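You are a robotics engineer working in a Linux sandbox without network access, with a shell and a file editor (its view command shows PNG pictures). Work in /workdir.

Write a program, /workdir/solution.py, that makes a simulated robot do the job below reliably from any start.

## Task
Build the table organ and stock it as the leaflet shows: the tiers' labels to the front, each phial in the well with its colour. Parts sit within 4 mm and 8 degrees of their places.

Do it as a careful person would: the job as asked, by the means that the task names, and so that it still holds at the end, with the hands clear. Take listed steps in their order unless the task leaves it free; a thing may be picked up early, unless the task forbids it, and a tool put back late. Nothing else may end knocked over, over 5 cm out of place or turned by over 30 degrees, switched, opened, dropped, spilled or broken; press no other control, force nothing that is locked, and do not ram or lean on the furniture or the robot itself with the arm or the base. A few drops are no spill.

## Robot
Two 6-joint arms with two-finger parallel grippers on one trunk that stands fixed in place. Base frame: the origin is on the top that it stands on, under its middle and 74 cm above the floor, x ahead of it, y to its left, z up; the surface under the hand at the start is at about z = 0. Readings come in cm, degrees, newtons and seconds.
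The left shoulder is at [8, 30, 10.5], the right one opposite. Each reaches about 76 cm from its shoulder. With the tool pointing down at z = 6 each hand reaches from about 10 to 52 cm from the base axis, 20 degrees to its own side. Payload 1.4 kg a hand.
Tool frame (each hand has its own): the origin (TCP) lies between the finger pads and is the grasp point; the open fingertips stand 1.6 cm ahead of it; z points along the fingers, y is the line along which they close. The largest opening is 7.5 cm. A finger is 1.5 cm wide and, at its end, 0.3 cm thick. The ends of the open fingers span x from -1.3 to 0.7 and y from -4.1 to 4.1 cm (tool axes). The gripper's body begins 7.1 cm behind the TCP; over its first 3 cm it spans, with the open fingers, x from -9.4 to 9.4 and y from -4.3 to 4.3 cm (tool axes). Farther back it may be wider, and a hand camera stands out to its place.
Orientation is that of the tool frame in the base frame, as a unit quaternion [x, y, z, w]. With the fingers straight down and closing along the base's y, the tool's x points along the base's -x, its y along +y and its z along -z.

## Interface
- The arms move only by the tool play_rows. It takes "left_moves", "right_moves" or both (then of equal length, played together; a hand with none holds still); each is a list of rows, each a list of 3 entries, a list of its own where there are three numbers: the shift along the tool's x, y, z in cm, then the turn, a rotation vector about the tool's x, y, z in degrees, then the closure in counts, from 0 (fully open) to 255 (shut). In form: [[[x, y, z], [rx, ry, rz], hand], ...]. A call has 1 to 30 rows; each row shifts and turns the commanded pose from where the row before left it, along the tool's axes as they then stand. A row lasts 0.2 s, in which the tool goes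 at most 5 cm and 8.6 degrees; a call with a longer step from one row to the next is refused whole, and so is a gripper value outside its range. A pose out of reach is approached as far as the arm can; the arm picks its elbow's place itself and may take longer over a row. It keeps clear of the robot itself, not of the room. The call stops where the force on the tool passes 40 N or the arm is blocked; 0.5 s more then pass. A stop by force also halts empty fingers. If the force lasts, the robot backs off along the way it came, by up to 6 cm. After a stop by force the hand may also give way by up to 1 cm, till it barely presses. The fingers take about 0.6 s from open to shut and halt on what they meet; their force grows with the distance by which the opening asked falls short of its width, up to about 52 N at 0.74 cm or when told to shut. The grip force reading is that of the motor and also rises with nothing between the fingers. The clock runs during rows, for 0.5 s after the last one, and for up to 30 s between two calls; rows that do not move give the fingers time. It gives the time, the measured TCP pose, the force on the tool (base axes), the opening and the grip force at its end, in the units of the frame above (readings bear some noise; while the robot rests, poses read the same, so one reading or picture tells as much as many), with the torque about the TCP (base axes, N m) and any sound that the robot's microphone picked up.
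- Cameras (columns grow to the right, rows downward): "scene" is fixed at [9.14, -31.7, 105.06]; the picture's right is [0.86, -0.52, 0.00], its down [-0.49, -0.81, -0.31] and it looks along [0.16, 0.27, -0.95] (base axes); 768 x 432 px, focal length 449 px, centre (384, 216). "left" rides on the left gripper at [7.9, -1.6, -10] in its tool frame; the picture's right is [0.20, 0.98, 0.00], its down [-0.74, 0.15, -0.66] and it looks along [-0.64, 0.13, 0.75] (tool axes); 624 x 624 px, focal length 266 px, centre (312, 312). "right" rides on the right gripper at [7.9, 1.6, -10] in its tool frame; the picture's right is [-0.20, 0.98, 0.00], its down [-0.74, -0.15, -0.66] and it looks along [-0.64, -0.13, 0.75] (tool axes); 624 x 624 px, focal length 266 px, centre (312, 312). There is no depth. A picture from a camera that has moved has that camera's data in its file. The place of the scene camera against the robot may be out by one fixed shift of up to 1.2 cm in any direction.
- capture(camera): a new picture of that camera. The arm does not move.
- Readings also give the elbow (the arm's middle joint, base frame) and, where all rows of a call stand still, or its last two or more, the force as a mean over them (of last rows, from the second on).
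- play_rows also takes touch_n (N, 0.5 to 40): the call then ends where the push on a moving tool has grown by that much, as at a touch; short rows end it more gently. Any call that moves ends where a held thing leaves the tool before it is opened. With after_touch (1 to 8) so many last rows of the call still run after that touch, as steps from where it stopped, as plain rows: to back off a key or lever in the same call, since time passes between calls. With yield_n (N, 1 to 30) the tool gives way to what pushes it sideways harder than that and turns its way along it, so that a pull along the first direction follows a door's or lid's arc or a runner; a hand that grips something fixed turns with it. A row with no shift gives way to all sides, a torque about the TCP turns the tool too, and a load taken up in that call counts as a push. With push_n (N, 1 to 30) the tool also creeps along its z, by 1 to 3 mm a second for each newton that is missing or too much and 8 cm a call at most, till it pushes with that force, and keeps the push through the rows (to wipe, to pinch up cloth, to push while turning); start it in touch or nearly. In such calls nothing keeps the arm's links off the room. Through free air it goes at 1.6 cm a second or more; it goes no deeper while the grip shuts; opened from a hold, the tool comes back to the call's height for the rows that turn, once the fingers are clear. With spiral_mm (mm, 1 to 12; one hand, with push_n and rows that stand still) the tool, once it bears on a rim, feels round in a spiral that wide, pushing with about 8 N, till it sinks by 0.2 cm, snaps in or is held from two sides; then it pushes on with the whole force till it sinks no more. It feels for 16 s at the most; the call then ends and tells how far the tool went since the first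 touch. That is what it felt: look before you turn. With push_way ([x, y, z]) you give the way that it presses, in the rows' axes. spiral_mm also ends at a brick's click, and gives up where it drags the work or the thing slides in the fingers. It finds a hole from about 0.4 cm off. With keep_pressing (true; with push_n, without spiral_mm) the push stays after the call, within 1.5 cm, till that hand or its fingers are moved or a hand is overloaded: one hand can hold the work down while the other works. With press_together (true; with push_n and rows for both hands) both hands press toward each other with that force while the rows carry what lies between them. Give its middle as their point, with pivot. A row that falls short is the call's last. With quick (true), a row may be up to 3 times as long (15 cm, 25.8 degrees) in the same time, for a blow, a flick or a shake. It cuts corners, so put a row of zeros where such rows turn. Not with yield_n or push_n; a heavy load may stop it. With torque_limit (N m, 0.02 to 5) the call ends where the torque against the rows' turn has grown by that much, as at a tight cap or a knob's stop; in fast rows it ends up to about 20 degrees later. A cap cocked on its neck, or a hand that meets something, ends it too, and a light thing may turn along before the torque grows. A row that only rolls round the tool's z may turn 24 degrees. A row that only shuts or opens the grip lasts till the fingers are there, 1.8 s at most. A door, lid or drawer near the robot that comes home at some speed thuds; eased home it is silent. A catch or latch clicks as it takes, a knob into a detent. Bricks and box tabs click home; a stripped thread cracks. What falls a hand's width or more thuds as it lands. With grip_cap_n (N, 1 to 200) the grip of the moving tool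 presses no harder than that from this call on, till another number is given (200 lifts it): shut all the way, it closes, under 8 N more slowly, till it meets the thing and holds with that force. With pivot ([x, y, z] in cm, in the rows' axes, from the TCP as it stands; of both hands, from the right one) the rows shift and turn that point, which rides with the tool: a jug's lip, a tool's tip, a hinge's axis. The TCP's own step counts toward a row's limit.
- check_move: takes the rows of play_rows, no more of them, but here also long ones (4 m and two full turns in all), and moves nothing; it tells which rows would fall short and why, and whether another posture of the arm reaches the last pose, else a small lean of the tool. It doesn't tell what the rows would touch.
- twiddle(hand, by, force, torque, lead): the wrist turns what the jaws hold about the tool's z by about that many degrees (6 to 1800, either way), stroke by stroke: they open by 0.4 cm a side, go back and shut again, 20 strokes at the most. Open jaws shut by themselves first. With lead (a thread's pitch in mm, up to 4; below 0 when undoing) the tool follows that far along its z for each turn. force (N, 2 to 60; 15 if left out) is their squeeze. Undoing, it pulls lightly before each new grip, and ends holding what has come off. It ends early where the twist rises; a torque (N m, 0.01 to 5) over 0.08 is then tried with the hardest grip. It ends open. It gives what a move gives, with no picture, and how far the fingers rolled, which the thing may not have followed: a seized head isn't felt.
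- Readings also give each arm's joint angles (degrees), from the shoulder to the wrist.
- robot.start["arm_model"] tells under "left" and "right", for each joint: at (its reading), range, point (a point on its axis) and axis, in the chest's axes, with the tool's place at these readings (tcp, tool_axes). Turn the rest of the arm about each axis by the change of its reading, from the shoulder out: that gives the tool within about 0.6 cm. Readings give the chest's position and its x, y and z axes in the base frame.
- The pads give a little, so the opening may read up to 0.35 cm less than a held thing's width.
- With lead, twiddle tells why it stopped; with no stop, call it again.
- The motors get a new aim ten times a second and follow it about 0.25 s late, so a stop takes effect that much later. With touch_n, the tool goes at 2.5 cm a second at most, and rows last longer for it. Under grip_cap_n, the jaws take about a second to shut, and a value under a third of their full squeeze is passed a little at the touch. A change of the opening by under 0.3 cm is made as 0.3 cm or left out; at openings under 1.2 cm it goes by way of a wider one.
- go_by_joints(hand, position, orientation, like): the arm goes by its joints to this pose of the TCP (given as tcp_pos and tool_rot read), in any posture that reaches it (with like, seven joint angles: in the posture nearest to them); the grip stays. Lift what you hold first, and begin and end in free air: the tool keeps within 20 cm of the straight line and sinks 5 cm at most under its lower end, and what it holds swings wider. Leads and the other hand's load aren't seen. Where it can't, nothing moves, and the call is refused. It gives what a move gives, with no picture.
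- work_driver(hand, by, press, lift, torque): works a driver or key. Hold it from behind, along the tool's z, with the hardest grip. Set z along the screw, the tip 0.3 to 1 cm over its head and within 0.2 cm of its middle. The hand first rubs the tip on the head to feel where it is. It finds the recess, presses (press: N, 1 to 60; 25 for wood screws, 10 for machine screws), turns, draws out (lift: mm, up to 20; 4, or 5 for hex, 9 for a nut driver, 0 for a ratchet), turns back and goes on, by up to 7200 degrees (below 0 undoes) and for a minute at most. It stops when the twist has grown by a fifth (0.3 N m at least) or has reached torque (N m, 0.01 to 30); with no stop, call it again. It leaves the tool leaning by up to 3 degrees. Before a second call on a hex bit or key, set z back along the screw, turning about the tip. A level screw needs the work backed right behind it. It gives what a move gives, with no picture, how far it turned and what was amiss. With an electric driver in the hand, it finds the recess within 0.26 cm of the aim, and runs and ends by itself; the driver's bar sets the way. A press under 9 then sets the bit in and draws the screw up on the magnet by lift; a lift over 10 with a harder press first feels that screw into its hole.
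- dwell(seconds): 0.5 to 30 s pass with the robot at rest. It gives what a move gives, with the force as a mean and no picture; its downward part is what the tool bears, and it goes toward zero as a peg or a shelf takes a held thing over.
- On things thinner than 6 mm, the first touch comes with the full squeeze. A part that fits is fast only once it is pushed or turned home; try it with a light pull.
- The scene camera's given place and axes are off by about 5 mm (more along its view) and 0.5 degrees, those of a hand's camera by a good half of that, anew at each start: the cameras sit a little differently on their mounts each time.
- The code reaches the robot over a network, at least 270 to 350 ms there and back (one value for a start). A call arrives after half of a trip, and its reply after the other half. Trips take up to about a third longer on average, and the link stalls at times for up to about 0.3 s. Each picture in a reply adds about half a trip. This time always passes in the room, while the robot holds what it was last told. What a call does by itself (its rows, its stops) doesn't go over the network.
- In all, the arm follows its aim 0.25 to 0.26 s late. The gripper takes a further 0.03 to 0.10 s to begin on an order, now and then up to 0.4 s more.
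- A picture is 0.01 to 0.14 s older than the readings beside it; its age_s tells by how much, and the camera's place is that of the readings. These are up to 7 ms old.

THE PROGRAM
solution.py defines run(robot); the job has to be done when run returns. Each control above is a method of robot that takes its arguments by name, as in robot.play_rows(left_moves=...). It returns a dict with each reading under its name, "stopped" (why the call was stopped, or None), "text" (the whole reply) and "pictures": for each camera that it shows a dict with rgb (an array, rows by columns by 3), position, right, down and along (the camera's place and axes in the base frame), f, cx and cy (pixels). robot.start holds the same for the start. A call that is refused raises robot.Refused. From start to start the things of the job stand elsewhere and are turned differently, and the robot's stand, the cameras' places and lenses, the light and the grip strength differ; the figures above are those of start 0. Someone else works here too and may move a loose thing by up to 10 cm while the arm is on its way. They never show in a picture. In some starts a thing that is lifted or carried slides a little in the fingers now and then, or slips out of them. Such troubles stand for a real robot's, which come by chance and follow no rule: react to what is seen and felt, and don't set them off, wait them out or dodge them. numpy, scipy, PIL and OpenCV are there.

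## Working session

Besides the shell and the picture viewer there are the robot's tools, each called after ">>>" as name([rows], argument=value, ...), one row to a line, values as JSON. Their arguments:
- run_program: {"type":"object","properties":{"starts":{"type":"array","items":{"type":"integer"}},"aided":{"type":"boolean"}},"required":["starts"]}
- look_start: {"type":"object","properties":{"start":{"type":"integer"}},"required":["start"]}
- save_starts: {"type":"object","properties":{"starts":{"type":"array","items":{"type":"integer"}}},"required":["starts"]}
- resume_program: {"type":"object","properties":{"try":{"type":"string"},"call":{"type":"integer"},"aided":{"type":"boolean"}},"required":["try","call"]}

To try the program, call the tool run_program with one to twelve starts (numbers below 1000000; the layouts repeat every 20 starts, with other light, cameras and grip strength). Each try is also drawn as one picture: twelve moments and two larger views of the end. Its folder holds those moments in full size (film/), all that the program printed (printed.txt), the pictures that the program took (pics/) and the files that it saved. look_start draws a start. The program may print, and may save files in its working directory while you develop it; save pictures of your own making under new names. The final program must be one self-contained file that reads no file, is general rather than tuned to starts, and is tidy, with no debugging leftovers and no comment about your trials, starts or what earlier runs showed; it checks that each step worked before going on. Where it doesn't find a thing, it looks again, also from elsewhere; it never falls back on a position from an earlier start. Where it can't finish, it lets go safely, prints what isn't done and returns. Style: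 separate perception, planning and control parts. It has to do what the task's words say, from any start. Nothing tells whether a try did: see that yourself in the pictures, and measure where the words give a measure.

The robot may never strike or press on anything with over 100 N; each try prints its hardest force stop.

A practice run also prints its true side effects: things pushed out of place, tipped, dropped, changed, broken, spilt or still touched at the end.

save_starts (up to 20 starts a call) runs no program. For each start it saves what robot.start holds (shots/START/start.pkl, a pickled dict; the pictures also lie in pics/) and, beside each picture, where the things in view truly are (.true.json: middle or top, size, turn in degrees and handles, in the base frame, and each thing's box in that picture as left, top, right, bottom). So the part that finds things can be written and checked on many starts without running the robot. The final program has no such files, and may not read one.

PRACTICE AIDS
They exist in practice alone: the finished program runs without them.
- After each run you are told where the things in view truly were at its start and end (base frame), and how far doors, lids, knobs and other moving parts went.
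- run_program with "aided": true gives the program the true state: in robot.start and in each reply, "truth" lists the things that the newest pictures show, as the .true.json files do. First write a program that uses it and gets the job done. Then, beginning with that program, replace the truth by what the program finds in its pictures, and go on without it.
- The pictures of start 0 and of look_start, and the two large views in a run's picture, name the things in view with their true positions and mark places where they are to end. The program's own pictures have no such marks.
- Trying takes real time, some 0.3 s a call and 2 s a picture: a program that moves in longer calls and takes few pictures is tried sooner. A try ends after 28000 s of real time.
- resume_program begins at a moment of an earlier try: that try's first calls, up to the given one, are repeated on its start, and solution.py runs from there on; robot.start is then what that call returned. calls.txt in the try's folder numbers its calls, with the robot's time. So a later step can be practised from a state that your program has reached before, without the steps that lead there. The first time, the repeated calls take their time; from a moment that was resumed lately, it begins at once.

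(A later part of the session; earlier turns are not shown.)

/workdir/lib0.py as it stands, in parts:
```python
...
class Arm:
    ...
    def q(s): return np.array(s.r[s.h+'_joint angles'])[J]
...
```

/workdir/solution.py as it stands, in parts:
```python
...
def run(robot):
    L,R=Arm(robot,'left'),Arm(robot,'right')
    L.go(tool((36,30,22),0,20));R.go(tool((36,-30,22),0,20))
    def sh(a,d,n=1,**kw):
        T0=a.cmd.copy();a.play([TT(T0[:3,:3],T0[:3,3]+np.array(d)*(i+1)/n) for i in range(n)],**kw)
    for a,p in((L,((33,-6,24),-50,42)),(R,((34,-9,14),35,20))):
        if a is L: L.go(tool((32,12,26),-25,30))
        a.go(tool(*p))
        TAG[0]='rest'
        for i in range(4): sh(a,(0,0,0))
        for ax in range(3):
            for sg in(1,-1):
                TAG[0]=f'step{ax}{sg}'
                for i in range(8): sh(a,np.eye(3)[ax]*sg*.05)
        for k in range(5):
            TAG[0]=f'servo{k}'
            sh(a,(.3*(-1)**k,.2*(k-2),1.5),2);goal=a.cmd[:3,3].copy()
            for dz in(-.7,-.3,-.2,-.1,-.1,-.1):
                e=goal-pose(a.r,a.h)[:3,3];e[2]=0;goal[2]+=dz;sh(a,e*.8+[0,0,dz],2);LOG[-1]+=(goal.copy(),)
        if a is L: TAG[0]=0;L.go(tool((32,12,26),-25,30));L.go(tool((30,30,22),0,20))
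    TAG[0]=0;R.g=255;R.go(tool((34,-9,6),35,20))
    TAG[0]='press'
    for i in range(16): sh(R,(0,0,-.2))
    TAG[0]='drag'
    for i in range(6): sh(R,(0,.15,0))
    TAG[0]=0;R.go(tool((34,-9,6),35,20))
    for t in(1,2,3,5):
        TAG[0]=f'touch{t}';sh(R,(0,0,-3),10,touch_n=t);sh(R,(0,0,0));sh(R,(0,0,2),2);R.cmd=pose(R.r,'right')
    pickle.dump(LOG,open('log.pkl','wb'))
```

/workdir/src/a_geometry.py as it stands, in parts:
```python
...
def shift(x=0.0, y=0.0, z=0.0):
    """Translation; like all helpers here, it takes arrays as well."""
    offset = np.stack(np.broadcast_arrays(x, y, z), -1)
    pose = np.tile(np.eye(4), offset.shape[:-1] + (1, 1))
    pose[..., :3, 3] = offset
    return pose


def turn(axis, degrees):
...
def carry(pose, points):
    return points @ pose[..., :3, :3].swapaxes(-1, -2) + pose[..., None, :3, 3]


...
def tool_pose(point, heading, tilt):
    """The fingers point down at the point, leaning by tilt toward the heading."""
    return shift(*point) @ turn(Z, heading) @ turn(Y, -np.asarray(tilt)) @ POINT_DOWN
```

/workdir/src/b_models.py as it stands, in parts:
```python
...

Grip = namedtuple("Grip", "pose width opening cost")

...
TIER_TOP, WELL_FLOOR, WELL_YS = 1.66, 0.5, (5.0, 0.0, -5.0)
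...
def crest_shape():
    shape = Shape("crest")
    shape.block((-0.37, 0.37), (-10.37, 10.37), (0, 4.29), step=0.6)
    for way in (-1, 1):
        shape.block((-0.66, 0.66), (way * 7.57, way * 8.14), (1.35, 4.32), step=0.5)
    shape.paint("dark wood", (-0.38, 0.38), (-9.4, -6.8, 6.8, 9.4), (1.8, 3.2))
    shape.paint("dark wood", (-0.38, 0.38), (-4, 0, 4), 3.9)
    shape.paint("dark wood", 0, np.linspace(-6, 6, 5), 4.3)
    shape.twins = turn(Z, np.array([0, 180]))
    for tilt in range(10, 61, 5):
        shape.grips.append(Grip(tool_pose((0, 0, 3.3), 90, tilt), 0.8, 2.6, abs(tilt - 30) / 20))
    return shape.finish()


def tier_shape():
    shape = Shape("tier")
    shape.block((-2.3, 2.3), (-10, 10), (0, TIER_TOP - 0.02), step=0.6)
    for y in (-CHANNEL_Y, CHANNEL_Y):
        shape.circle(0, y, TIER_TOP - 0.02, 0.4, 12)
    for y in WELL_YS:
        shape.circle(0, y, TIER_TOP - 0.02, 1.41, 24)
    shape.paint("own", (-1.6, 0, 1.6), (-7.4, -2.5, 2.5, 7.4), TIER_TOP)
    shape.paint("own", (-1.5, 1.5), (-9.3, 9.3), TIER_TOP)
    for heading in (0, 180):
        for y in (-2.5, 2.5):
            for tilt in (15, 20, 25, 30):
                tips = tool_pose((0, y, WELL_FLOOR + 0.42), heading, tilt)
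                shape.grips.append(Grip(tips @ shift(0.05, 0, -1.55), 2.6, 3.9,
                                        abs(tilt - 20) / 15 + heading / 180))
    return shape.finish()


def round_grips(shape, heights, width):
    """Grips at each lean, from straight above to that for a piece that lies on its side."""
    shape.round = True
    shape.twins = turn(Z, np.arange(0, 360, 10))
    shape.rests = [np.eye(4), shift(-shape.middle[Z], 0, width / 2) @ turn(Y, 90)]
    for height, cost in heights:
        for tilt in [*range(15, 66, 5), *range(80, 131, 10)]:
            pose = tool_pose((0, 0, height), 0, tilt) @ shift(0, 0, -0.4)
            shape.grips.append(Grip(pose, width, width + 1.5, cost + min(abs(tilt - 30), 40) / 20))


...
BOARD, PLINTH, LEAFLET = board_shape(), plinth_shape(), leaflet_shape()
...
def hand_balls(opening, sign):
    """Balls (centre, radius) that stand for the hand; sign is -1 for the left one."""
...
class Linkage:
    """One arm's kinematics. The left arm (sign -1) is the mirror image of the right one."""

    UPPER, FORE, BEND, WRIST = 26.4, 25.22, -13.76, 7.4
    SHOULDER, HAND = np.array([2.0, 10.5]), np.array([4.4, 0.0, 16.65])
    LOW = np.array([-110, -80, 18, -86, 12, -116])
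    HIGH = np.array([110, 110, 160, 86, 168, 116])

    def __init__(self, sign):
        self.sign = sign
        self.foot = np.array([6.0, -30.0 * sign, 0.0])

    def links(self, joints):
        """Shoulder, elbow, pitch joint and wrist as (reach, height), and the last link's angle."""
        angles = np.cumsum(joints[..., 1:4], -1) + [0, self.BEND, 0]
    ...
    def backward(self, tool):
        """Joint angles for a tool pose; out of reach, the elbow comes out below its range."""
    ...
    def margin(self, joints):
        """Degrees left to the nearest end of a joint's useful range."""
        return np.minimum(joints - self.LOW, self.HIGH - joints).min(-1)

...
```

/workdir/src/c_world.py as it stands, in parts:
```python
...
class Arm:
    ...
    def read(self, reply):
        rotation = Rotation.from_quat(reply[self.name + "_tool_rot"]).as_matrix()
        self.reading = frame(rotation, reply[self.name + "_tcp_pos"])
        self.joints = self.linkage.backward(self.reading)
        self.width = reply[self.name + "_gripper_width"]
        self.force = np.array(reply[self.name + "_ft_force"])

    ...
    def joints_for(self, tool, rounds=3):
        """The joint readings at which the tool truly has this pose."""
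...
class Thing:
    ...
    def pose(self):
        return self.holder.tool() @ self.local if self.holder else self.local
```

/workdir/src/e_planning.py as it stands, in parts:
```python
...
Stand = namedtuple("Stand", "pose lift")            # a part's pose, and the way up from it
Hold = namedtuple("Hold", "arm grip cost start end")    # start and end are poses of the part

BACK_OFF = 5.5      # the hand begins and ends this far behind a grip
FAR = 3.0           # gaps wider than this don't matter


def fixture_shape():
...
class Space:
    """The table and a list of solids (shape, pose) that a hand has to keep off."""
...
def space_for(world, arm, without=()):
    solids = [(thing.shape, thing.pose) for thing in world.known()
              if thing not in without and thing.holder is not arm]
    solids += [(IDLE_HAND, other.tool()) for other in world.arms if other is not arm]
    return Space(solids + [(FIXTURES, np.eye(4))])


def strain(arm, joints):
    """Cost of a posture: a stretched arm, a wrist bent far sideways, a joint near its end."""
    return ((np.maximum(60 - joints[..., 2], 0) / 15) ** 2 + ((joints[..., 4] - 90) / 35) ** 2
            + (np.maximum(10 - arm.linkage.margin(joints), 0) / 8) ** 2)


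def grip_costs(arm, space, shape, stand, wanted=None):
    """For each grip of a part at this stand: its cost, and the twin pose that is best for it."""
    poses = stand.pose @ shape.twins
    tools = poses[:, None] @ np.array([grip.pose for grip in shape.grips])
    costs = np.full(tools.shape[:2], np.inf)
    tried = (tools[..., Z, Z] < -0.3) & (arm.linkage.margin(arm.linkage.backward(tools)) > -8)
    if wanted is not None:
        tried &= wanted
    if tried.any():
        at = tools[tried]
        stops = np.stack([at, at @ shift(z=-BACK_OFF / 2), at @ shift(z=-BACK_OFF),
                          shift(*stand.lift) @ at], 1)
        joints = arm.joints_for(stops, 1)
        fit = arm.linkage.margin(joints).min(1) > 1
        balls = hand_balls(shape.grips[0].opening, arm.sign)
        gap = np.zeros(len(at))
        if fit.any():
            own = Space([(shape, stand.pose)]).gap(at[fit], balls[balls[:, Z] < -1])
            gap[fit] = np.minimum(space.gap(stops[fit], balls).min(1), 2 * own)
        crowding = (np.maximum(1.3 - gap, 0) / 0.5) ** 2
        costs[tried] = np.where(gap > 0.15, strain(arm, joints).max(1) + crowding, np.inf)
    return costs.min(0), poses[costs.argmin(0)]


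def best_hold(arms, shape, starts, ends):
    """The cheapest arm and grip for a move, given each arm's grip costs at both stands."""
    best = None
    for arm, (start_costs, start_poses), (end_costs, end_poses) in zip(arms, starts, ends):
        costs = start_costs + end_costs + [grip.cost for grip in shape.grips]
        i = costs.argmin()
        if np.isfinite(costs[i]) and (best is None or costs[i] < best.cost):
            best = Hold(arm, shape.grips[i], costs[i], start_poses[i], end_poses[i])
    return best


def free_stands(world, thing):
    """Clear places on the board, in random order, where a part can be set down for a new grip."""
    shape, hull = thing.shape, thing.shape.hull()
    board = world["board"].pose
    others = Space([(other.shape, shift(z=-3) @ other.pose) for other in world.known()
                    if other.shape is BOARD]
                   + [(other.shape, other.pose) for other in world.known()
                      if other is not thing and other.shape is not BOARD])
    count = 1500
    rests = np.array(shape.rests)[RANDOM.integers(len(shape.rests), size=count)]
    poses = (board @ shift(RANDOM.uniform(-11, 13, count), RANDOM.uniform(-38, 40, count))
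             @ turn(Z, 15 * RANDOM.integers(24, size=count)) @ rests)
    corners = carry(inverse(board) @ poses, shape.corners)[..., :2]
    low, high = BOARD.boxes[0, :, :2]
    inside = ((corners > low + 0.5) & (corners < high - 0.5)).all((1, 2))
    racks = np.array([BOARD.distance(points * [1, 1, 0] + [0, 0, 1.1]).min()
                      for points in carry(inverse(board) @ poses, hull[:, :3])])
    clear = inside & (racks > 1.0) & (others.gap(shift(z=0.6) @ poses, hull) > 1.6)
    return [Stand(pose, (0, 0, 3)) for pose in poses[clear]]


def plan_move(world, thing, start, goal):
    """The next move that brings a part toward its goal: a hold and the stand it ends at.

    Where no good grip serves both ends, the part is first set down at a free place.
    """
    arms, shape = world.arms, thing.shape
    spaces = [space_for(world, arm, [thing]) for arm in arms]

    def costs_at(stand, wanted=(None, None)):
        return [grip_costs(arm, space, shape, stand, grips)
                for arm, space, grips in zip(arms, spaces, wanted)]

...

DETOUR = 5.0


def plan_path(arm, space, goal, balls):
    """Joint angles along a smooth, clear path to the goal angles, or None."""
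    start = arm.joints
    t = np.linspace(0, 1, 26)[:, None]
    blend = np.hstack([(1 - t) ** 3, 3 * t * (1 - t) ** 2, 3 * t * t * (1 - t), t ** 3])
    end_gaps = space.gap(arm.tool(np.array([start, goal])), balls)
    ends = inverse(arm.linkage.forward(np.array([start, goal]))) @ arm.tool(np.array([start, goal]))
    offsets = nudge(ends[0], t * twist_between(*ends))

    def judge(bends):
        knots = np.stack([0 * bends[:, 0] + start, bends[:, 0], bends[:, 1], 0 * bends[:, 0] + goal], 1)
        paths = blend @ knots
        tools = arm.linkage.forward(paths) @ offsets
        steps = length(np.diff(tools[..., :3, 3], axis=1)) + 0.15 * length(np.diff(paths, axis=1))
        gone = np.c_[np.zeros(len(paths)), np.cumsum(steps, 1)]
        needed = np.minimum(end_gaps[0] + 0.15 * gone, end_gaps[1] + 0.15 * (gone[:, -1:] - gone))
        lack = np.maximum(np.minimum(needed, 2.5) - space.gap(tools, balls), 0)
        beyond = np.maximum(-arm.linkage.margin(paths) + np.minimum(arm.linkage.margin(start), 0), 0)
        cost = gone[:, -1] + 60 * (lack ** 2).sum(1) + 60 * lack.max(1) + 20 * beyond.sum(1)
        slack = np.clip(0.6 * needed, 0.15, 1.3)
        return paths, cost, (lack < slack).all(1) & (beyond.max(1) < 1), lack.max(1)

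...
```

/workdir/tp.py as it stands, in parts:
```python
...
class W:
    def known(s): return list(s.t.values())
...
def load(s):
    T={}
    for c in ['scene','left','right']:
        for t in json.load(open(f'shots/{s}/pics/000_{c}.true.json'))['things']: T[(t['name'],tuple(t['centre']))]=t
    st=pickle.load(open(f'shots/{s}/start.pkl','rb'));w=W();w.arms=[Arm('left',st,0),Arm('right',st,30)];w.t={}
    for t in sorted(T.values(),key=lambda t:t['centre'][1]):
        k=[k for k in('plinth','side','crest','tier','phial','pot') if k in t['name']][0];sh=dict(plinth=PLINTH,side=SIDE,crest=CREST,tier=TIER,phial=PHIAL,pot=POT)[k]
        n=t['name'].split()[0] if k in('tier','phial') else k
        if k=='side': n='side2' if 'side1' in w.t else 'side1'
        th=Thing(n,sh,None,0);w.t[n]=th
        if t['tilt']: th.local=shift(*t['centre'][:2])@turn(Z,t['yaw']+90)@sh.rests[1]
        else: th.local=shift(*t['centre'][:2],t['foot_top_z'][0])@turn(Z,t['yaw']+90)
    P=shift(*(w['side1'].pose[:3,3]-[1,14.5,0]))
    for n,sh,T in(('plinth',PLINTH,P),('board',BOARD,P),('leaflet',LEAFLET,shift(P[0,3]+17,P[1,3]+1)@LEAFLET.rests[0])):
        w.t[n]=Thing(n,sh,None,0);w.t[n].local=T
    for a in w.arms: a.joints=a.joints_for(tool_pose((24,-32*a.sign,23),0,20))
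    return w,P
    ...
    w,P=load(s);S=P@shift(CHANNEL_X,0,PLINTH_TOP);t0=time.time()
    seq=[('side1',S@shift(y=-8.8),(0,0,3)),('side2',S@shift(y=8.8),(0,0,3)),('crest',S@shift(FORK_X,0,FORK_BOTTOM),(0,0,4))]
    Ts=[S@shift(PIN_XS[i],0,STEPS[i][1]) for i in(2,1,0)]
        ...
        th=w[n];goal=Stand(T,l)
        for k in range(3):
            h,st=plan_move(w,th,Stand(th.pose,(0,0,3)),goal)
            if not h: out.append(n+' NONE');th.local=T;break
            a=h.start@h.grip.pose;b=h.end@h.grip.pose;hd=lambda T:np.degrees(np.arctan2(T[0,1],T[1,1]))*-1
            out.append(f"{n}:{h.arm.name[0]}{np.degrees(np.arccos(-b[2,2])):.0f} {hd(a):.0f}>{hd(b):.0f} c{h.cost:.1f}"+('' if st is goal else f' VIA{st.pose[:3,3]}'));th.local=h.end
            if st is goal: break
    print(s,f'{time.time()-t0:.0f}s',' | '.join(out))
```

```bash
cd /workdir/src; python - <<'E'
import re
s=open('b_models.py').read()
s=s.replace('Grip = namedtuple("Grip", "pose width opening cost")','''# The tool's pose on the part, the part's width there, the opening to come in with, a cost,
# and the way (tool axes) along which the open hand leaves.
Grip = namedtuple("Grip", "pose width opening cost away", defaults=[(0, 0, -5.5)])''')
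s=s.replace('''        shape.grips.append(Grip(tool_pose((0, 0, 3.3), 90, tilt), 0.8, 2.6, abs(tilt - 30) / 20))
''','''        pose = tool_pose((0, 0, 3.3), 90, tilt)
        shape.grips.append(Grip(pose, 0.8, 2.6, abs(tilt - 30) / 20, 3.6 * pose[Z, :3]))
''')
s=s.replace('''    for heading in (0, 180):
        for y in (-2.5, 2.5):
            for tilt in (15, 20, 25, 30):
                tips = tool_pose((0, y, WELL_FLOOR + 0.42), heading, tilt)
                shape.grips.append(Grip(tips @ shift(0.05, 0, -1.55), 2.6, 3.9,
                                        abs(tilt - 20) / 15 + heading / 180))
''','''    # A finger in each of two wells; one in the middle well and one on the front; right across.
    for x, y, headings, width, opening, cost in (
            (0, -2.5, (0, 180), 2.6, 3.9, 0), (0, 2.5, (0, 180), 2.6, 3.9, 0),
            (-1.75, 0, (-90, 90), 1.1, 2.6, 1.5), (0, 0, (-90, 90), 4.6, 6.0, 0)):
        for heading in headings:
            for tilt in (10, 15, 20, 25, 30):
                tips = tool_pose((x, y, WELL_FLOOR + 0.42), heading, tilt)
                shape.grips.append(Grip(tips @ shift(0.05, 0, -1.55), width, opening,
                                        cost + abs(tilt - 20) / 15, (0, 0, -3.5)))
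''')
s=s.replace("pose = tool_pose((0, 0, height), 0, tilt) @ shift(0, 0, -0.4)","pose = tool_pose((0, 0, height), 0, tilt) @ shift(z=-0.4 if tilt < 55 else -0.75)")
open('b_models.py','w').write(s)
s=open('e_planning.py').read()
s=s.replace('''BACK_OFF = 5.5      # the hand begins and ends this far behind a grip
FAR = 3.0           # gaps wider than this don't matter
''','''FAR = 3.0           # gaps wider than this don't matter
DETOUR = 5.0        # the cost of setting a part down for a new grip
''').replace('''DETOUR = 5.0


''','')
a=s.index('def grip_costs');b=s.index('def best_hold')
s=s[:a]+'''def arm_gap(arm, space, joints, tools, balls):
    """The narrowest gap of the hand's balls and of the forearm."""
    links = arm.linkage.links(joints)[0]
    along = np.linspace(0, 1, 5)[:, None]
    forearm = links[..., 1:2, :] * (1 - along) + links[..., 2:3, :] * along
    places = (shift(*arm.linkage.foot) @ turn(Z, arm.sign * joints[..., :1])
              @ shift(forearm[..., 0], 0, forearm[..., 1]))
    return np.minimum(space.gap(tools, balls), space.gap(places, np.array([[0, 0, 0, 4.0]])).min(-1))


def grip_costs(arm, space, shape, stand, wanted=True):
    """For each grip of a part at this stand: its cost, and the twin pose that is best for it."""
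    poses = stand.pose @ shape.twins
    tools = poses[:, None] @ np.array([grip.pose for grip in shape.grips])
    aways = np.array([grip.away for grip in shape.grips], float)
    openings = np.array([grip.opening for grip in shape.grips])
    costs = np.full(tools.shape[:2], np.inf)
    likely = (tools[..., Z, Z] < -0.3) & (arm.linkage.margin(arm.linkage.backward(tools)) > -8)
    for opening in set(openings):
        twin, grip = np.nonzero(likely & wanted & (openings == opening))
        if not len(twin):
            continue
        at, away = tools[twin, grip], aways[grip].T
        stops = np.stack([at, at @ shift(*away / 2), at @ shift(*away), shift(*stand.lift) @ at], 1)
        joints = arm.joints_for(stops, 1)
        fit = arm.linkage.margin(joints).min(1) > 1
        if not fit.any():
            continue
        balls = hand_balls(opening, arm.sign)
        own = Space([(shape, stand.pose)]).gap(at[fit], balls[balls[:, Z] < -1])
        gap = np.minimum(arm_gap(arm, space, joints[fit], stops[fit], balls).min(1), 2 * own)
        cost = strain(arm, joints[fit]).max(1) + (np.maximum(1.3 - gap, 0) / 0.5) ** 2
        costs[twin[fit], grip[fit]] = np.where(gap > 0.15, cost, np.inf)
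    return costs.min(0), poses[costs.argmin(0)]


'''+s[b:]
a=s.index('def free_stands');b=s.index('def plan_move')
s=s[:a]+'''def free_stands(world, thing):
    """Clear places on the board, in random order, where a part can be set down for a new grip."""
    shape, board = thing.shape, world["board"].pose
    space = Space([(other.shape, other.pose) for other in world.known() if other is not thing])
    low, high = BOARD.boxes[0, :, :2]
    stands = []
    for rest in shape.rests:
        outline = carry(rest, shape.points[::len(shape.points) // 40]) * [1, 1, 0] + [0, 0, 1.12]
        x, y = RANDOM.uniform(low, high, (int(250 * shape.radius ** 2), 2)).T
        places = shift(x, y) @ turn(Z, 15 * RANDOM.integers(24, size=len(x)))
        rim = carry(places, outline)[..., :2]
        places = board @ places[((rim > low + 0.3) & (rim < high - 0.3)).all((1, 2))]
        clear = space.gap(places, np.c_[outline, np.zeros(len(outline))]) > 1.1
        stands += [Stand(place @ rest, (0, 0, 3)) for place in places[clear]]
    return [stands[i] for i in RANDOM.permutation(len(stands))]


'''+s[b:]
s=s.replace("wanted=(None, None)","wanted=(True, True)").replace("lack = np.maximum(np.minimum(needed, 2.5) - space.gap(tools, balls), 0)","lack = np.maximum(np.minimum(needed, 2.5) - arm_gap(arm, space, paths, tools, balls), 0)")
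open('e_planning.py','w').write(s)
E
cd ..; sed -i "s/('crest',S@shift(FORK_X,0,FORK_BOTTOM),(0,0,4))/('crest',S@shift(FORK_X,0,FORK_BOTTOM),(0,0,3.5))/" tp.py; python tp.py 0 2 5 8 17 14 19 7 11
```

```text
0 2s side1:r45 -0>-0 c2.2 | side2:l35 -0>-0 c1.1 | crest:r50 -0>90 c5.3 | head:r20 -0>90 c6.0 | heart:r20 -90>-0 c2.4 | base:r20 -90>-0 c2.5 | green:l45 10>-30 c3.8 | orange:r35 90>-0 c2.9 | yellow:l35 -10>-10 c2.7 | white:r30 40>20 c2.3 | purple:l30 31>-20 c2.7 | pink:l30 -25>-20 c2.2 | red:r30 70>20 c2.0 | blue:l30 -10>-20 c2.3 | brown:l30 -20>-20 c2.3 | pot:l25 -18>-10 c2.2
2 2s side1:r45 -0>-0 c1.9 | side2:r35 -0>-0 c1.3 | crest NONE | head:r15 -0>90 c6.0 | heart:r20 -90>-0 c2.3 | base:r20 -90>-0 c2.4 | green:l55 -70>-40 c4.7 | orange:r30 70>-0 c2.1 | yellow:r40 86>-0 c3.6 | white:r30 40>20 c2.0 | purple:r55 70>10 c2.8 | pink:l30 -38>-20 c2.3 | red:r30 70>20 c1.9 | blue:l30 -10>-20 c2.6 | brown:l30 -30>-20 c2.3 | pot:l30 -30>-10 c2.3
5 2s side1:r45 -0>-0 c2.2 | side2:r35 -0>-0 c1.5 | crest:r40 -0>90 c5.6 | head:r15 -0>90 c5.7 | heart:r10 13>-0 c2.9 VIA[ 30.3 -34.5   1.2] | heart:r20 90>-0 c2.3 | base:r20 -90>-0 c2.4 | green:l55 -73>-40 c5.1 | orange:r30 70>-0 c2.2 | yellow:r30 70>-0 c2.6 | white:r30 80>20 c2.0 | purple:r40 70>-0 c3.2 | pink:l30 -40>-20 c2.3 | red:r30 70>20 c2.0 | blue:l30 -20>-20 c2.4 | brown:l25 -30>-20 c2.4 | pot:l20 -18>-10 c3.0
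8 6s side1:r45 -0>-0 c2.2 | side2:l35 -0>-0 c1.1 | crest:r50 -0>90 c5.3 | head:r20 -0>90 c6.0 | heart:r10 6>-0 c2.9 VIA[ 34.  -30.7   1.2] | heart:r20 90>-0 c2.3 | base:r20 -90>-0 c2.5 | green:l45 10>-30 c3.7 | orange:r55 70>10 c2.8 | yellow:l35 -10>-10 c2.7 | white:r30 60>20 c2.0 | purple:l30 20>-20 c2.6 | pink:l30 -30>-20 c2.2 | red? | blue:l30 -4>-20 c2.3 | brown:l30 -20>-20 c2.3 | pot NONE
17 2s side1:l45 -0>-0 c2.4 | side2:l35 -0>-0 c0.6 | crest:r50 -0>90 c5.8 | head:l30 -90>-0 c6.5 | heart:r20 -90>-0 c2.5 | base:r20 -90>-0 c2.5 | green:l35 -0>-20 c2.6 | orange:l30 -33>-10 c2.8 | yellow:l30 -0>-0 c2.3 | white:l30 -0>-20 c2.2 | purple:l25 -10>-20 c2.4 | pink:l30 2>-20 c2.1 | red:l25 10>-20 c2.5 | blue:l30 12>-20 c2.2 | brown:l30 10>-20 c2.2 | pot:l25 6>10 c2.3
14 4s side1:r45 -0>-0 c1.9 | side2:r35 -0>-0 c1.3 | crest:r45 -0>90 c6.0 VIA[41.9 15.4  1.2] | crest:l60 -90>-90 c12.1 | head:r15 -0>90 c6.0 | heart:r10 13>-0 c2.9 VIA[ 34.4 -35.    1.2] | heart:r20 90>-0 c2.3 | base:r20 -90>-0 c2.4 | green:l55 -50>-40 c4.3 | orange:r30 80>-0 c2.2 | yellow:r35 70>-0 c3.2 | white:r30 40>20 c2.0 | purple:r35 73>-0 c2.6 | pink:l30 -30>-20 c2.3 | red:r30 70>20 c1.9 | blue:l30 -10>-20 c2.6 | brown:l30 -30>-20 c2.3 | pot:l30 -22>-10 c2.3
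19 7s side1:r45 -0>-0 c2.2 | side2:r35 -0>-0 c1.5 | crest:r40 -0>90 c5.6 | head:r15 -0>90 c5.7 | heart:r20 -90>-0 c2.3 | base:r20 -90>-0 c2.4 | green:r35 83>10 c3.6 | orange:r30 70>-0 c2.2 | yellow:l35 -8>-10 c3.5 | white:r30 44>20 c2.0 | purple:r40 80>-0 c3.2 | pink:l30 -40>-20 c2.3 | red? | blue:l30 -20>-20 c2.4 | brown:l25 -30>-20 c2.4 | pot:l10 -2>-45 c7.5 VIA[25.4 22.8  2.6] | pot:r50 -45>10 c14.5
7 2s side1:r45 -0>-0 c2.5 | side2:l35 -0>-0 c0.9 | crest:r50 -0>90 c5.3 | head:r20 -0>90 c6.0 | heart:r20 -81>-0 c2.4 | base:r20 -90>-0 c2.5 | green:l40 20>-30 c3.3 | orange:l35 20>-20 c3.4 | yellow:l30 -34>-0 c3.6 | white:l30 -10>-20 c2.3 | purple:l25 -30>-20 c2.5 | pink:l30 -20>-20 c2.1 | red:l25 -4>-20 c2.4 | blue:l30 -0>-20 c2.3 | brown:l30 -0>-20 c2.2 | pot:l25 -21>-0 c2.3
11 7s side1:r45 -0>-0 c2.2 | side2:l35 -0>-0 c1.1 | crest NONE | head:r20 -0>90 c6.0 | heart:r20 -91>-0 c2.4 | base:r20 -90>-0 c2.5 | green:l45 10>-30 c3.7 | orange:r40 71>-0 c3.0 | yellow:l35 -10>-10 c2.7 | white:r30 53>20 c2.0 | purple:l30 20>-20 c2.6 | pink:l30 -30>-20 c2.2 | red:r30 70>20 c2.0 | blue:l30 -10>-20 c2.3 | brown:l30 -20>-20 c2.3 | pot NONE
```

```bash
cd /workdir; cat > tq.py <<'E'
import sys
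a=sys.argv[1:];sys.argv=sys.argv[:1]
exec(open('tp.py').read())
for s in (2,0,5):
    w,P=load(s);S=P@shift(CHANNEL_X,0,PLINTH_TOP);C=S@shift(FORK_X,0,FORK_BOTTOM)
    for arm,hd in((w.arms[1],90),(w.arms[0],-90)):
      for y in(-3,0,3):
        for z in(2.4,3.3):
            at=C@shift(z=3.1)@tool_pose((0,y,z),hd,np.arange(30,66,5));q=arm.joints_for(at);print(s,arm.name,y,z,'pitch',q[:,3].round(),'elbow',q[:,2].round(),'yaw',q[:,4].round()[[0,-1]]) if (arm.name=='right' or (s==2 and y==3)) and (s==2 or y==0) else 0
w,P=load(8)
for n in list(w.t):
    if w[n].shape in(PHIAL,SIDE,TIER,CREST): del w.t[n]
th=w['pot'];tl=[np.degrees(np.arccos(-g.pose[2,2])).round() for g in POT.grips];print(np.array(tl[:17]))
for arm in w.arms:
    sp=space_for(w,arm,[th]);print(arm.name,grip_costs(arm,sp,POT,Stand(th.pose,(0,0,3)))[0][:17]);c=grip_costs(arm,sp,POT,Stand(P@shift(RING_X,0,PLINTH_TOP),(0,0,2.5)))[0];print(c[:17],c[17:])
arm=w.arms[0];sp=space_for(w,arm,[th])
for xy in((25,25),(32,22),(40,22)):
  for yaw in range(0,360,30): print(xy,yaw,grip_costs(arm,sp,POT,Stand(shift(*xy,1.2)@turn(Z,yaw)@POT.rests[1],(0,0,3)))[0][6:17])
E
python tq.py
```

```text
2 right -3 2.4 pitch [95. 93. 91. 89. 88. 87. 87. 87.] elbow [50. 54. 57. 60. 63. 66. 69. 71.] yaw [62. 26.]
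2 right -3 3.3 pitch [98. 96. 93. 92. 90. 89. 89. 89.] elbow [45. 49. 53. 57. 60. 63. 66. 68.] yaw [62. 26.]
2 right 0 2.4 pitch [93. 90. 87. 84. 82. 80. 78. 76.] elbow [48. 53. 57. 61. 65. 68. 72. 75.] yaw [62. 26.]
2 right 0 3.3 pitch [97. 93. 90. 87. 84. 82. 80. 78.] elbow [43. 48. 53. 58. 62. 65. 69. 72.] yaw [62. 26.]
2 right 3 2.4 pitch [92. 88. 84. 80. 77. 73. 69. 65.] elbow [44. 50. 56. 61. 65. 70. 74. 78.] yaw [63. 27.]
2 right 3 3.3 pitch [96. 91. 87. 83. 79. 75. 71. 67.] elbow [38. 45. 52. 57. 62. 67. 71. 76.] yaw [63. 27.]
2 left 3 2.4 pitch [90. 86. 83. 79. 74. 55. 42. 31.] elbow [14. 14. 14. 14. 14. 43. 56. 66.] yaw [70. 44.]
2 left 3 3.3 pitch [90. 87. 83. 80. 75. 58. 45. 33.] elbow [14. 14. 14. 14. 14. 38. 52. 63.] yaw [70. 44.]
0 right 0 2.4 pitch [92. 87. 82. 78. 73. 69. 64. 59.] elbow [40. 48. 54. 60. 65. 70. 75. 80.] yaw [63. 28.]
0 right 0 3.3 pitch [97. 90. 85. 80. 76. 71. 66. 61.] elbow [33. 43. 50. 56. 62. 67. 72. 78.] yaw [63. 28.]
5 right 0 2.4 pitch [86. 83. 81. 79. 77. 75. 73. 71.] elbow [68. 71. 75. 78. 81. 84. 87. 90.] yaw [63. 26.]
5 right 0 3.3 pitch [88. 86. 83. 81. 79. 77. 75. 73.] elbow [65. 68. 72. 75. 79. 82. 85. 88.] yaw [63. 26.]
[ 15.  20.  25.  30.  35.  40.  45.  50.  55.  60.  65.  80.  90. 100. 110. 120. 130.]
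left [inf inf inf inf inf inf inf inf inf inf inf inf inf 6.  3.5 4.  4.3]
[1.9 2.1 2.3 2.4 2.4 2.4 2.3 2.1 1.4 1.3 inf inf inf inf inf inf inf] [0.9 1.1 1.2 1.3 1.4 1.3 1.3 1.1 0.5 0.4 3.9 inf inf inf inf inf inf]
right [inf inf inf inf inf inf inf inf inf inf inf inf inf inf inf inf inf]
[1.9 2.1 2.3 2.4 2.4 2.4 2.3 2.5 2.6 3.6 inf inf inf inf inf inf inf] [0.9 1.1 1.2 1.3 1.4 1.3 1.2 1.4 1.6 2.6 inf inf inf inf inf inf inf]
(25, 25) 0 [inf inf inf inf inf 2.5 2.  2.7 inf inf inf]
(25, 25) 30 [inf inf inf 4.4 3.6 2.5 2.  2.8 3.7 4.6 5.6]
(25, 25) 60 [inf 6.  3.6 3.4 3.2 2.5 2.  2.8 3.8 4.7 6.6]
(25, 25) 90 [6.1 6.1 3.8 3.6 3.4 2.5 2.  2.8 inf inf inf]
(25, 25) 120 [inf inf inf inf inf inf inf inf inf inf inf]
(25, 25) 150 [inf inf inf inf inf inf inf inf inf inf inf]
(25, 25) 180 [inf inf inf inf inf inf inf inf inf inf inf]
(25, 25) 210 [inf inf inf inf inf inf inf inf inf inf inf]
(25, 25) 240 [inf 6.3 3.9 3.7 3.5 2.6 2.  2.8 inf inf inf]
(25, 25) 270 [inf 6.1 3.7 3.4 3.3 2.5 2.  2.8 3.7 4.6 6.5]
(25, 25) 300 [inf inf inf 4.4 3.6 2.5 2.  2.8 3.6 4.5 5.4]
(25, 25) 330 [inf inf inf inf inf 2.5 2.  inf inf inf inf]
(32, 22) 0 [inf inf inf inf inf 2.5 2.  2.7 3.5 4.1 4.5]
(32, 22) 30 [inf inf inf inf inf 2.5 2.  2.8 3.7 4.6 5.4]
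(32, 22) 60 [inf 6.6 4.  3.5 3.3 2.5 2.  2.8 3.8 4.7 5.6]
(32, 22) 90 [inf 6.3 3.9 3.7 3.4 2.5 2.  2.9 inf inf inf]
(32, 22) 120 [inf 7.3 inf inf inf inf inf inf inf inf inf]
(32, 22) 150 [inf inf inf inf inf inf inf inf inf inf inf]
(32, 22) 180 [inf inf inf inf inf inf inf inf inf inf inf]
(32, 22) 210 [inf 6.5 4.1 4.1 4.3 inf inf inf inf inf inf]
(32, 22) 240 [inf inf 4.  3.8 3.5 2.6 2.  2.8 4.3 inf inf]
(32, 22) 270 [inf inf 4.5 3.8 3.3 2.5 2.  2.8 3.7 4.6 5.5]
(32, 22) 300 [inf inf inf inf inf 2.5 2.  2.8 3.6 4.4 5.2]
(32, 22) 330 [inf inf inf inf inf 2.6 2.  2.7 3.4 4.  4.4]
(40, 22) 0 [inf inf inf inf inf inf 2.  2.7 3.5 4.  4.4]
(40, 22) 30 [inf inf inf inf inf 3.3 2.  2.8 3.6 4.5 5.2]
(40, 22) 60 [inf inf inf inf 4.3 2.5 2.  2.8 3.8 4.7 5.6]
(40, 22) 90 [inf 6.4 4.  3.7 3.4 2.5 2.  2.8 4.2 inf inf]
(40, 22) 120 [inf inf inf inf inf inf inf inf inf inf inf]
(40, 22) 150 [inf inf inf inf inf inf inf inf inf inf inf]
(40, 22) 180 [inf inf inf inf inf inf inf inf inf inf inf]
(40, 22) 210 [inf inf inf inf inf inf inf inf inf inf inf]
(40, 22) 240 [inf inf 4.1 3.8 3.5 2.6 2.  2.8 4.8 inf inf]
(40, 22) 270 [inf inf inf inf 4.  2.5 2.  2.8 3.7 4.6 5.5]
(40, 22) 300 [inf inf inf inf inf 3.2 2.  2.8 3.6 4.4 5.2]
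(40, 22) 330 [inf inf inf inf inf inf 2.  2.7 3.4 4.  4.4]
```

```bash
cd /workdir; python - <<'E'
s=open('src/b_models.py').read()
s=s.replace('''    for tilt in range(10, 61, 5):
        pose = tool_pose((0, 0, 3.3), 90, tilt)
        shape.grips.append(Grip(pose, 0.8, 2.6, abs(tilt - 30) / 20, 3.6 * pose[Z, :3]))
''','''    for y, cost in ((0, 0), (1.5, 0.6)):
        for tilt in range(10, 61, 5):
            pose = tool_pose((0, y, 2.8), 90, tilt)
            shape.grips.append(Grip(pose, 0.8, 2.6, cost + abs(tilt - 30) / 20, 3.9 * pose[Z, :3]))
''')
s=s.replace("LOW = np.array([-110, -80, 18, -86, 12, -116])","LOW = np.array([-110, -80, 28, -87, 12, -117])").replace("HIGH = np.array([110, 110, 160, 86, 168, 116])","HIGH = np.array([110, 110, 160, 87, 168, 117])")
open('src/b_models.py','w').write(s)
s=open('tp.py').read()
s=s.replace("(0,0,3.5))","(0,0,3.3))").replace("            if not h: out.append","            if not h and 'DBG' in globals(): DBG(w,th,goal)\n            if not h: out.append").replace("    print(s,f'{time.time()-t0:.0f}s',' | '.join(out))","    print(s,f'{time.time()-t0:.0f}s',' | '.join(o for o in out if o[:3] in('cre','pot') or 'NONE' in o))")
open('tp.py','w').write(s)
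E
cat > tq.py <<'E'
import pickle
def DBG(w,th,goal):
    for arm in w.arms:
        sp=space_for(w,arm,[th]);print(arm.name,grip_costs(arm,sp,th.shape,Stand(th.pose,(0,0,3)))[0]);print(grip_costs(arm,sp,th.shape,goal)[0])
    print(len(free_stands(w,th)))
exec(open('tp.py').read())
E
python tq.py 2 14 8 11
```

```text
left [inf inf inf inf inf inf inf inf inf inf inf inf inf inf inf inf inf inf inf inf inf inf]
[inf inf inf inf inf inf inf inf inf inf  3. inf inf inf inf inf inf inf inf inf inf inf]
right [inf inf inf inf inf inf inf inf inf inf inf inf inf inf inf inf inf inf inf inf inf inf]
[inf inf inf inf inf inf inf inf 3.  2.9 3.  inf inf inf inf inf inf inf 4.7 3.6 3.7 inf]
24
2 2s crest NONE | pot:l30 -30>-10 c2.3
14 3s crest:r50 -0>90 c9.7 | pot:l30 -22>-10 c2.3
left [inf inf inf inf inf inf inf inf inf inf inf inf inf 6.  3.5 4.  4.3 inf inf inf inf inf inf inf inf inf inf inf inf inf inf 3.5 4.  4.3]
[4.3 2.5 2.7 2.9 3.3 5.1 inf inf inf inf inf inf inf inf inf inf inf 3.3 1.8 1.7 1.9 2.3 5.1 inf inf inf inf inf inf inf inf inf inf inf]
right [inf inf inf inf inf inf inf inf inf inf inf inf inf inf inf inf inf inf inf inf inf inf inf inf inf inf inf inf inf inf inf inf inf inf]
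[4.2 2.4 2.6 2.7 2.9 3.  3.1 3.3 3.  3.6 inf inf inf inf inf inf inf 3.3 1.7 1.5 1.8 2.  2.  2.2 2.6 2.2 2.7 inf inf inf inf inf inf inf]
2738
8 7s crest:r45 -0>90 c7.9 | pot NONE
left [inf inf inf inf inf inf inf inf inf inf inf inf inf inf inf inf inf inf inf inf inf inf]
[inf inf inf inf inf inf inf inf inf 2.5 1.6 inf inf inf inf inf inf inf inf inf 4.7 inf]
right [inf inf inf inf inf inf inf inf inf inf inf inf inf inf inf inf inf inf inf inf inf inf]
[inf inf inf inf inf inf inf 1.8 1.8 2.2 2.6 inf inf inf inf inf inf 3.2 3.6 2.9 3.4 inf]
98
left [inf inf inf inf inf inf inf inf inf inf inf inf inf inf inf inf 4.5 inf inf inf inf inf inf inf inf inf inf inf inf inf inf inf inf inf]
[4.3 2.5 2.7 2.9 3.3 5.1 inf inf inf inf inf inf inf inf inf inf inf 3.3 1.8 1.7 1.9 2.3 5.1 inf inf inf inf inf inf inf inf inf inf inf]
right [inf inf inf inf inf inf inf inf inf inf inf inf inf inf inf inf inf inf inf inf inf inf inf inf inf inf inf inf inf inf inf inf inf inf]
[4.2 2.4 2.6 2.7 2.9 3.  3.1 3.3 3.  3.6 inf inf inf inf inf inf inf 3.3 1.7 1.5 1.8 2.  2.  2.2 2.6 2.2 2.7 inf inf inf inf inf inf inf]
2703
11 8s crest NONE | pot NONE
```

```bash
cd /workdir; python - <<'E'
s=open('src/b_models.py').read()
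s=s.replace('''    for y, cost in ((0, 0), (1.5, 0.6)):
        for tilt in range(10, 61, 5):
            pose = tool_pose((0, y, 2.8), 90, tilt)
''','''    for y, z, cost in ((0, 3.4, 0), (1.5, 3.3, 0.6)):
        for tilt in range(10, 61, 5):
            pose = tool_pose((0, y, z), 90, tilt)
''').replace("3.9 * pose[Z, :3]","3.4 * pose[Z, :3]")
open('src/b_models.py','w').write(s)
s=open('src/e_planning.py').read()
a=s.index('def best_hold');b=s.index('def free_stands')
s=s[:a]+s[b:]
s=s.replace("def grip_costs(arm, space, shape, stand, wanted=True):","def grip_costs(arm, space, shape, stand):").replace("likely & wanted & ","likely & ")
s=s.replace('''Hold = namedtuple("Hold", "arm grip cost start end")    # start and end are poses of the part''','''Move = namedtuple("Move", "arm grip cost start end final")   # start and end are stands''')
a=s.index('def plan_move');b=s.index('def plan_path')
s=s[:a]+'''def plan_move(world, thing, start, goal, arms):
    """The next move that brings a part toward its goal, or None.

    Where no good grip serves both ends, the way leads over free places on the board.
    """
    shape = thing.shape
    spaces = [space_for(world, arm, [thing]) for arm in arms]
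    own_costs = np.array([grip.cost for grip in shape.grips])
    stands, costs, poses, spare = [], [], [], None
    batch = [start, goal]
    while True:
        for stand in batch:
            found = [grip_costs(arm, space, shape, stand) for arm, space in zip(arms, spaces)]
            stands.append(stand)
            costs.append([cost + own_costs / 2 for cost, _ in found])
            poses.append([pose for _, pose in found])
        table = np.array(costs)
        legs = (table[:, None] + table[None]).min((2, 3)) + DETOUR
        to_goal = np.where(np.arange(len(stands)) == 1, 0, np.inf)
        for _ in range(3):
            to_goal = np.minimum(to_goal, (legs + to_goal).min(1))
        if not np.isfinite(table[:2]).any((1, 2)).all():
            return None
        spare = free_stands(world, thing) if spare is None and to_goal[0] > GOOD_PLAN else spare
        if to_goal[0] <= GOOD_PLAN + 0.15 * (len(stands) - 2) or not spare or len(stands) > 200:
            break
        batch, spare = spare[:30], spare[30:]
    if not np.isfinite(to_goal[0]):
        return None
    end = 1 + (legs[0] + to_goal)[1:].argmin()
    arm, grip = np.unravel_index((table[0] + table[end]).argmin(), table[0].shape)
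    return Move(arms[arm], shape.grips[grip], legs[0, end] - DETOUR,
                Stand(poses[0][arm][grip], start.lift),
                Stand(poses[end][arm][grip], stands[end].lift), end == 1)


'''+s[b:]
s=s.replace("DETOUR = 5.0        # the cost of setting a part down for a new grip\n","DETOUR = 5.0        # the cost of a move as such\nGOOD_PLAN = 13.0    # a plan this cheap is taken without looking further\n")
open('src/e_planning.py','w').write(s)
s=open('tp.py').read()
s=s.replace("h,st=plan_move(w,th,Stand(th.pose,(0,0,3)),goal)","h=plan_move(w,th,Stand(th.pose,(0,0,3)),goal,w.arms)").replace("h.start@","h.start.pose@").replace("h.end@","h.end.pose@").replace("'' if st is goal else f' VIA{st.pose[:3,3]}'","'' if h.final else f' VIA{h.end.pose[:3,3]}'").replace("th.local=h.end","th.local=h.end.pose").replace("if st is goal: break","if h.final: break").replace("range(3):","range(4):").replace("P[0,3]+17","P[0,3]+18.5").replace("P[1,3]+1)","P[1,3]-1)").replace("('cre','pot')","('cre','pot','hea')")
open('tp.py','w').write(s)
E
python tp.py 2 4 5 8 11 14 15 16 19
```

```text
2 2s crest:r45 90>90 c9.7 | head:r15 -0>90 c5.9 | heart:r20 -90>-0 c2.3 | pot:l30 -30>-10 c2.3
4 2s crest NONE | head:r15 -0>90 c5.9 | heart:r20 -90>-0 c2.4 | pot:l25 -20>-10 c2.2
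5 2s crest:r40 -0>90 c4.7 | head:r10 -0>90 c5.6 | heart:r10 13>-0 c2.9 VIA[ 30.3 -34.5   1.2] | heart:r20 90>-0 c2.3 | pot:l20 -18>-10 c2.9
8 12s crest:r45 -0>90 c4.7 | head:r15 -0>90 c5.9 | heart:r10 6>-0 c2.9 VIA[ 34.  -30.7   1.2] | heart:r20 90>-0 c2.3 | pot:l10 -1>-90 c8.9 VIA[27.2 29.8  2.6] | pot:l55 -90>-50 c5.7 VIA[ 24.9 -24.4   1.2] | pot:r25 -10>10 c2.3
11 10s crest NONE | head:r15 -0>90 c5.9 | heart:r20 -91>-0 c2.4 | pot:l20 1>75 c9.2 VIA[28.9 17.2  2.6] | pot:l55 75>-65 c5.8 VIA[ 23.4 -28.4   1.2] | pot:r25 -25>10 c2.3
14 2s crest:r50 -0>90 c6.1 | head:r15 -0>90 c5.9 | heart:r10 13>-0 c2.9 VIA[ 31.7 -34.8   1.2] | heart:r20 90>-0 c2.3 | pot:l30 -22>-10 c2.3
15 3s crest:r45 -0>90 c4.7 | head:r15 -0>90 c5.9 | heart:r20 -90>-0 c2.4 | pot NONE
16 12s crest:r45 -0>90 c4.7 | head:r15 -0>90 c5.9 | heart:r20 -90>-0 c2.4 | pot:l10 -0>-90 c8.4 VIA[31.3 28.1  2.6] | pot:l55 -90>-10 c6.5 VIA[32.1 15.   1.2] | pot:r30 60>10 c2.1
19 12s crest:r40 -0>90 c4.7 | head:r10 -0>90 c5.6 | heart:r20 -90>-0 c2.3 | pot:l0 -2>-120 c7.4 VIA[29.3 15.   2.6] | pot:l55 -120>-70 c6.0 VIA[19.9  1.1  1.2] | pot:r25 70>10 c2.1
```

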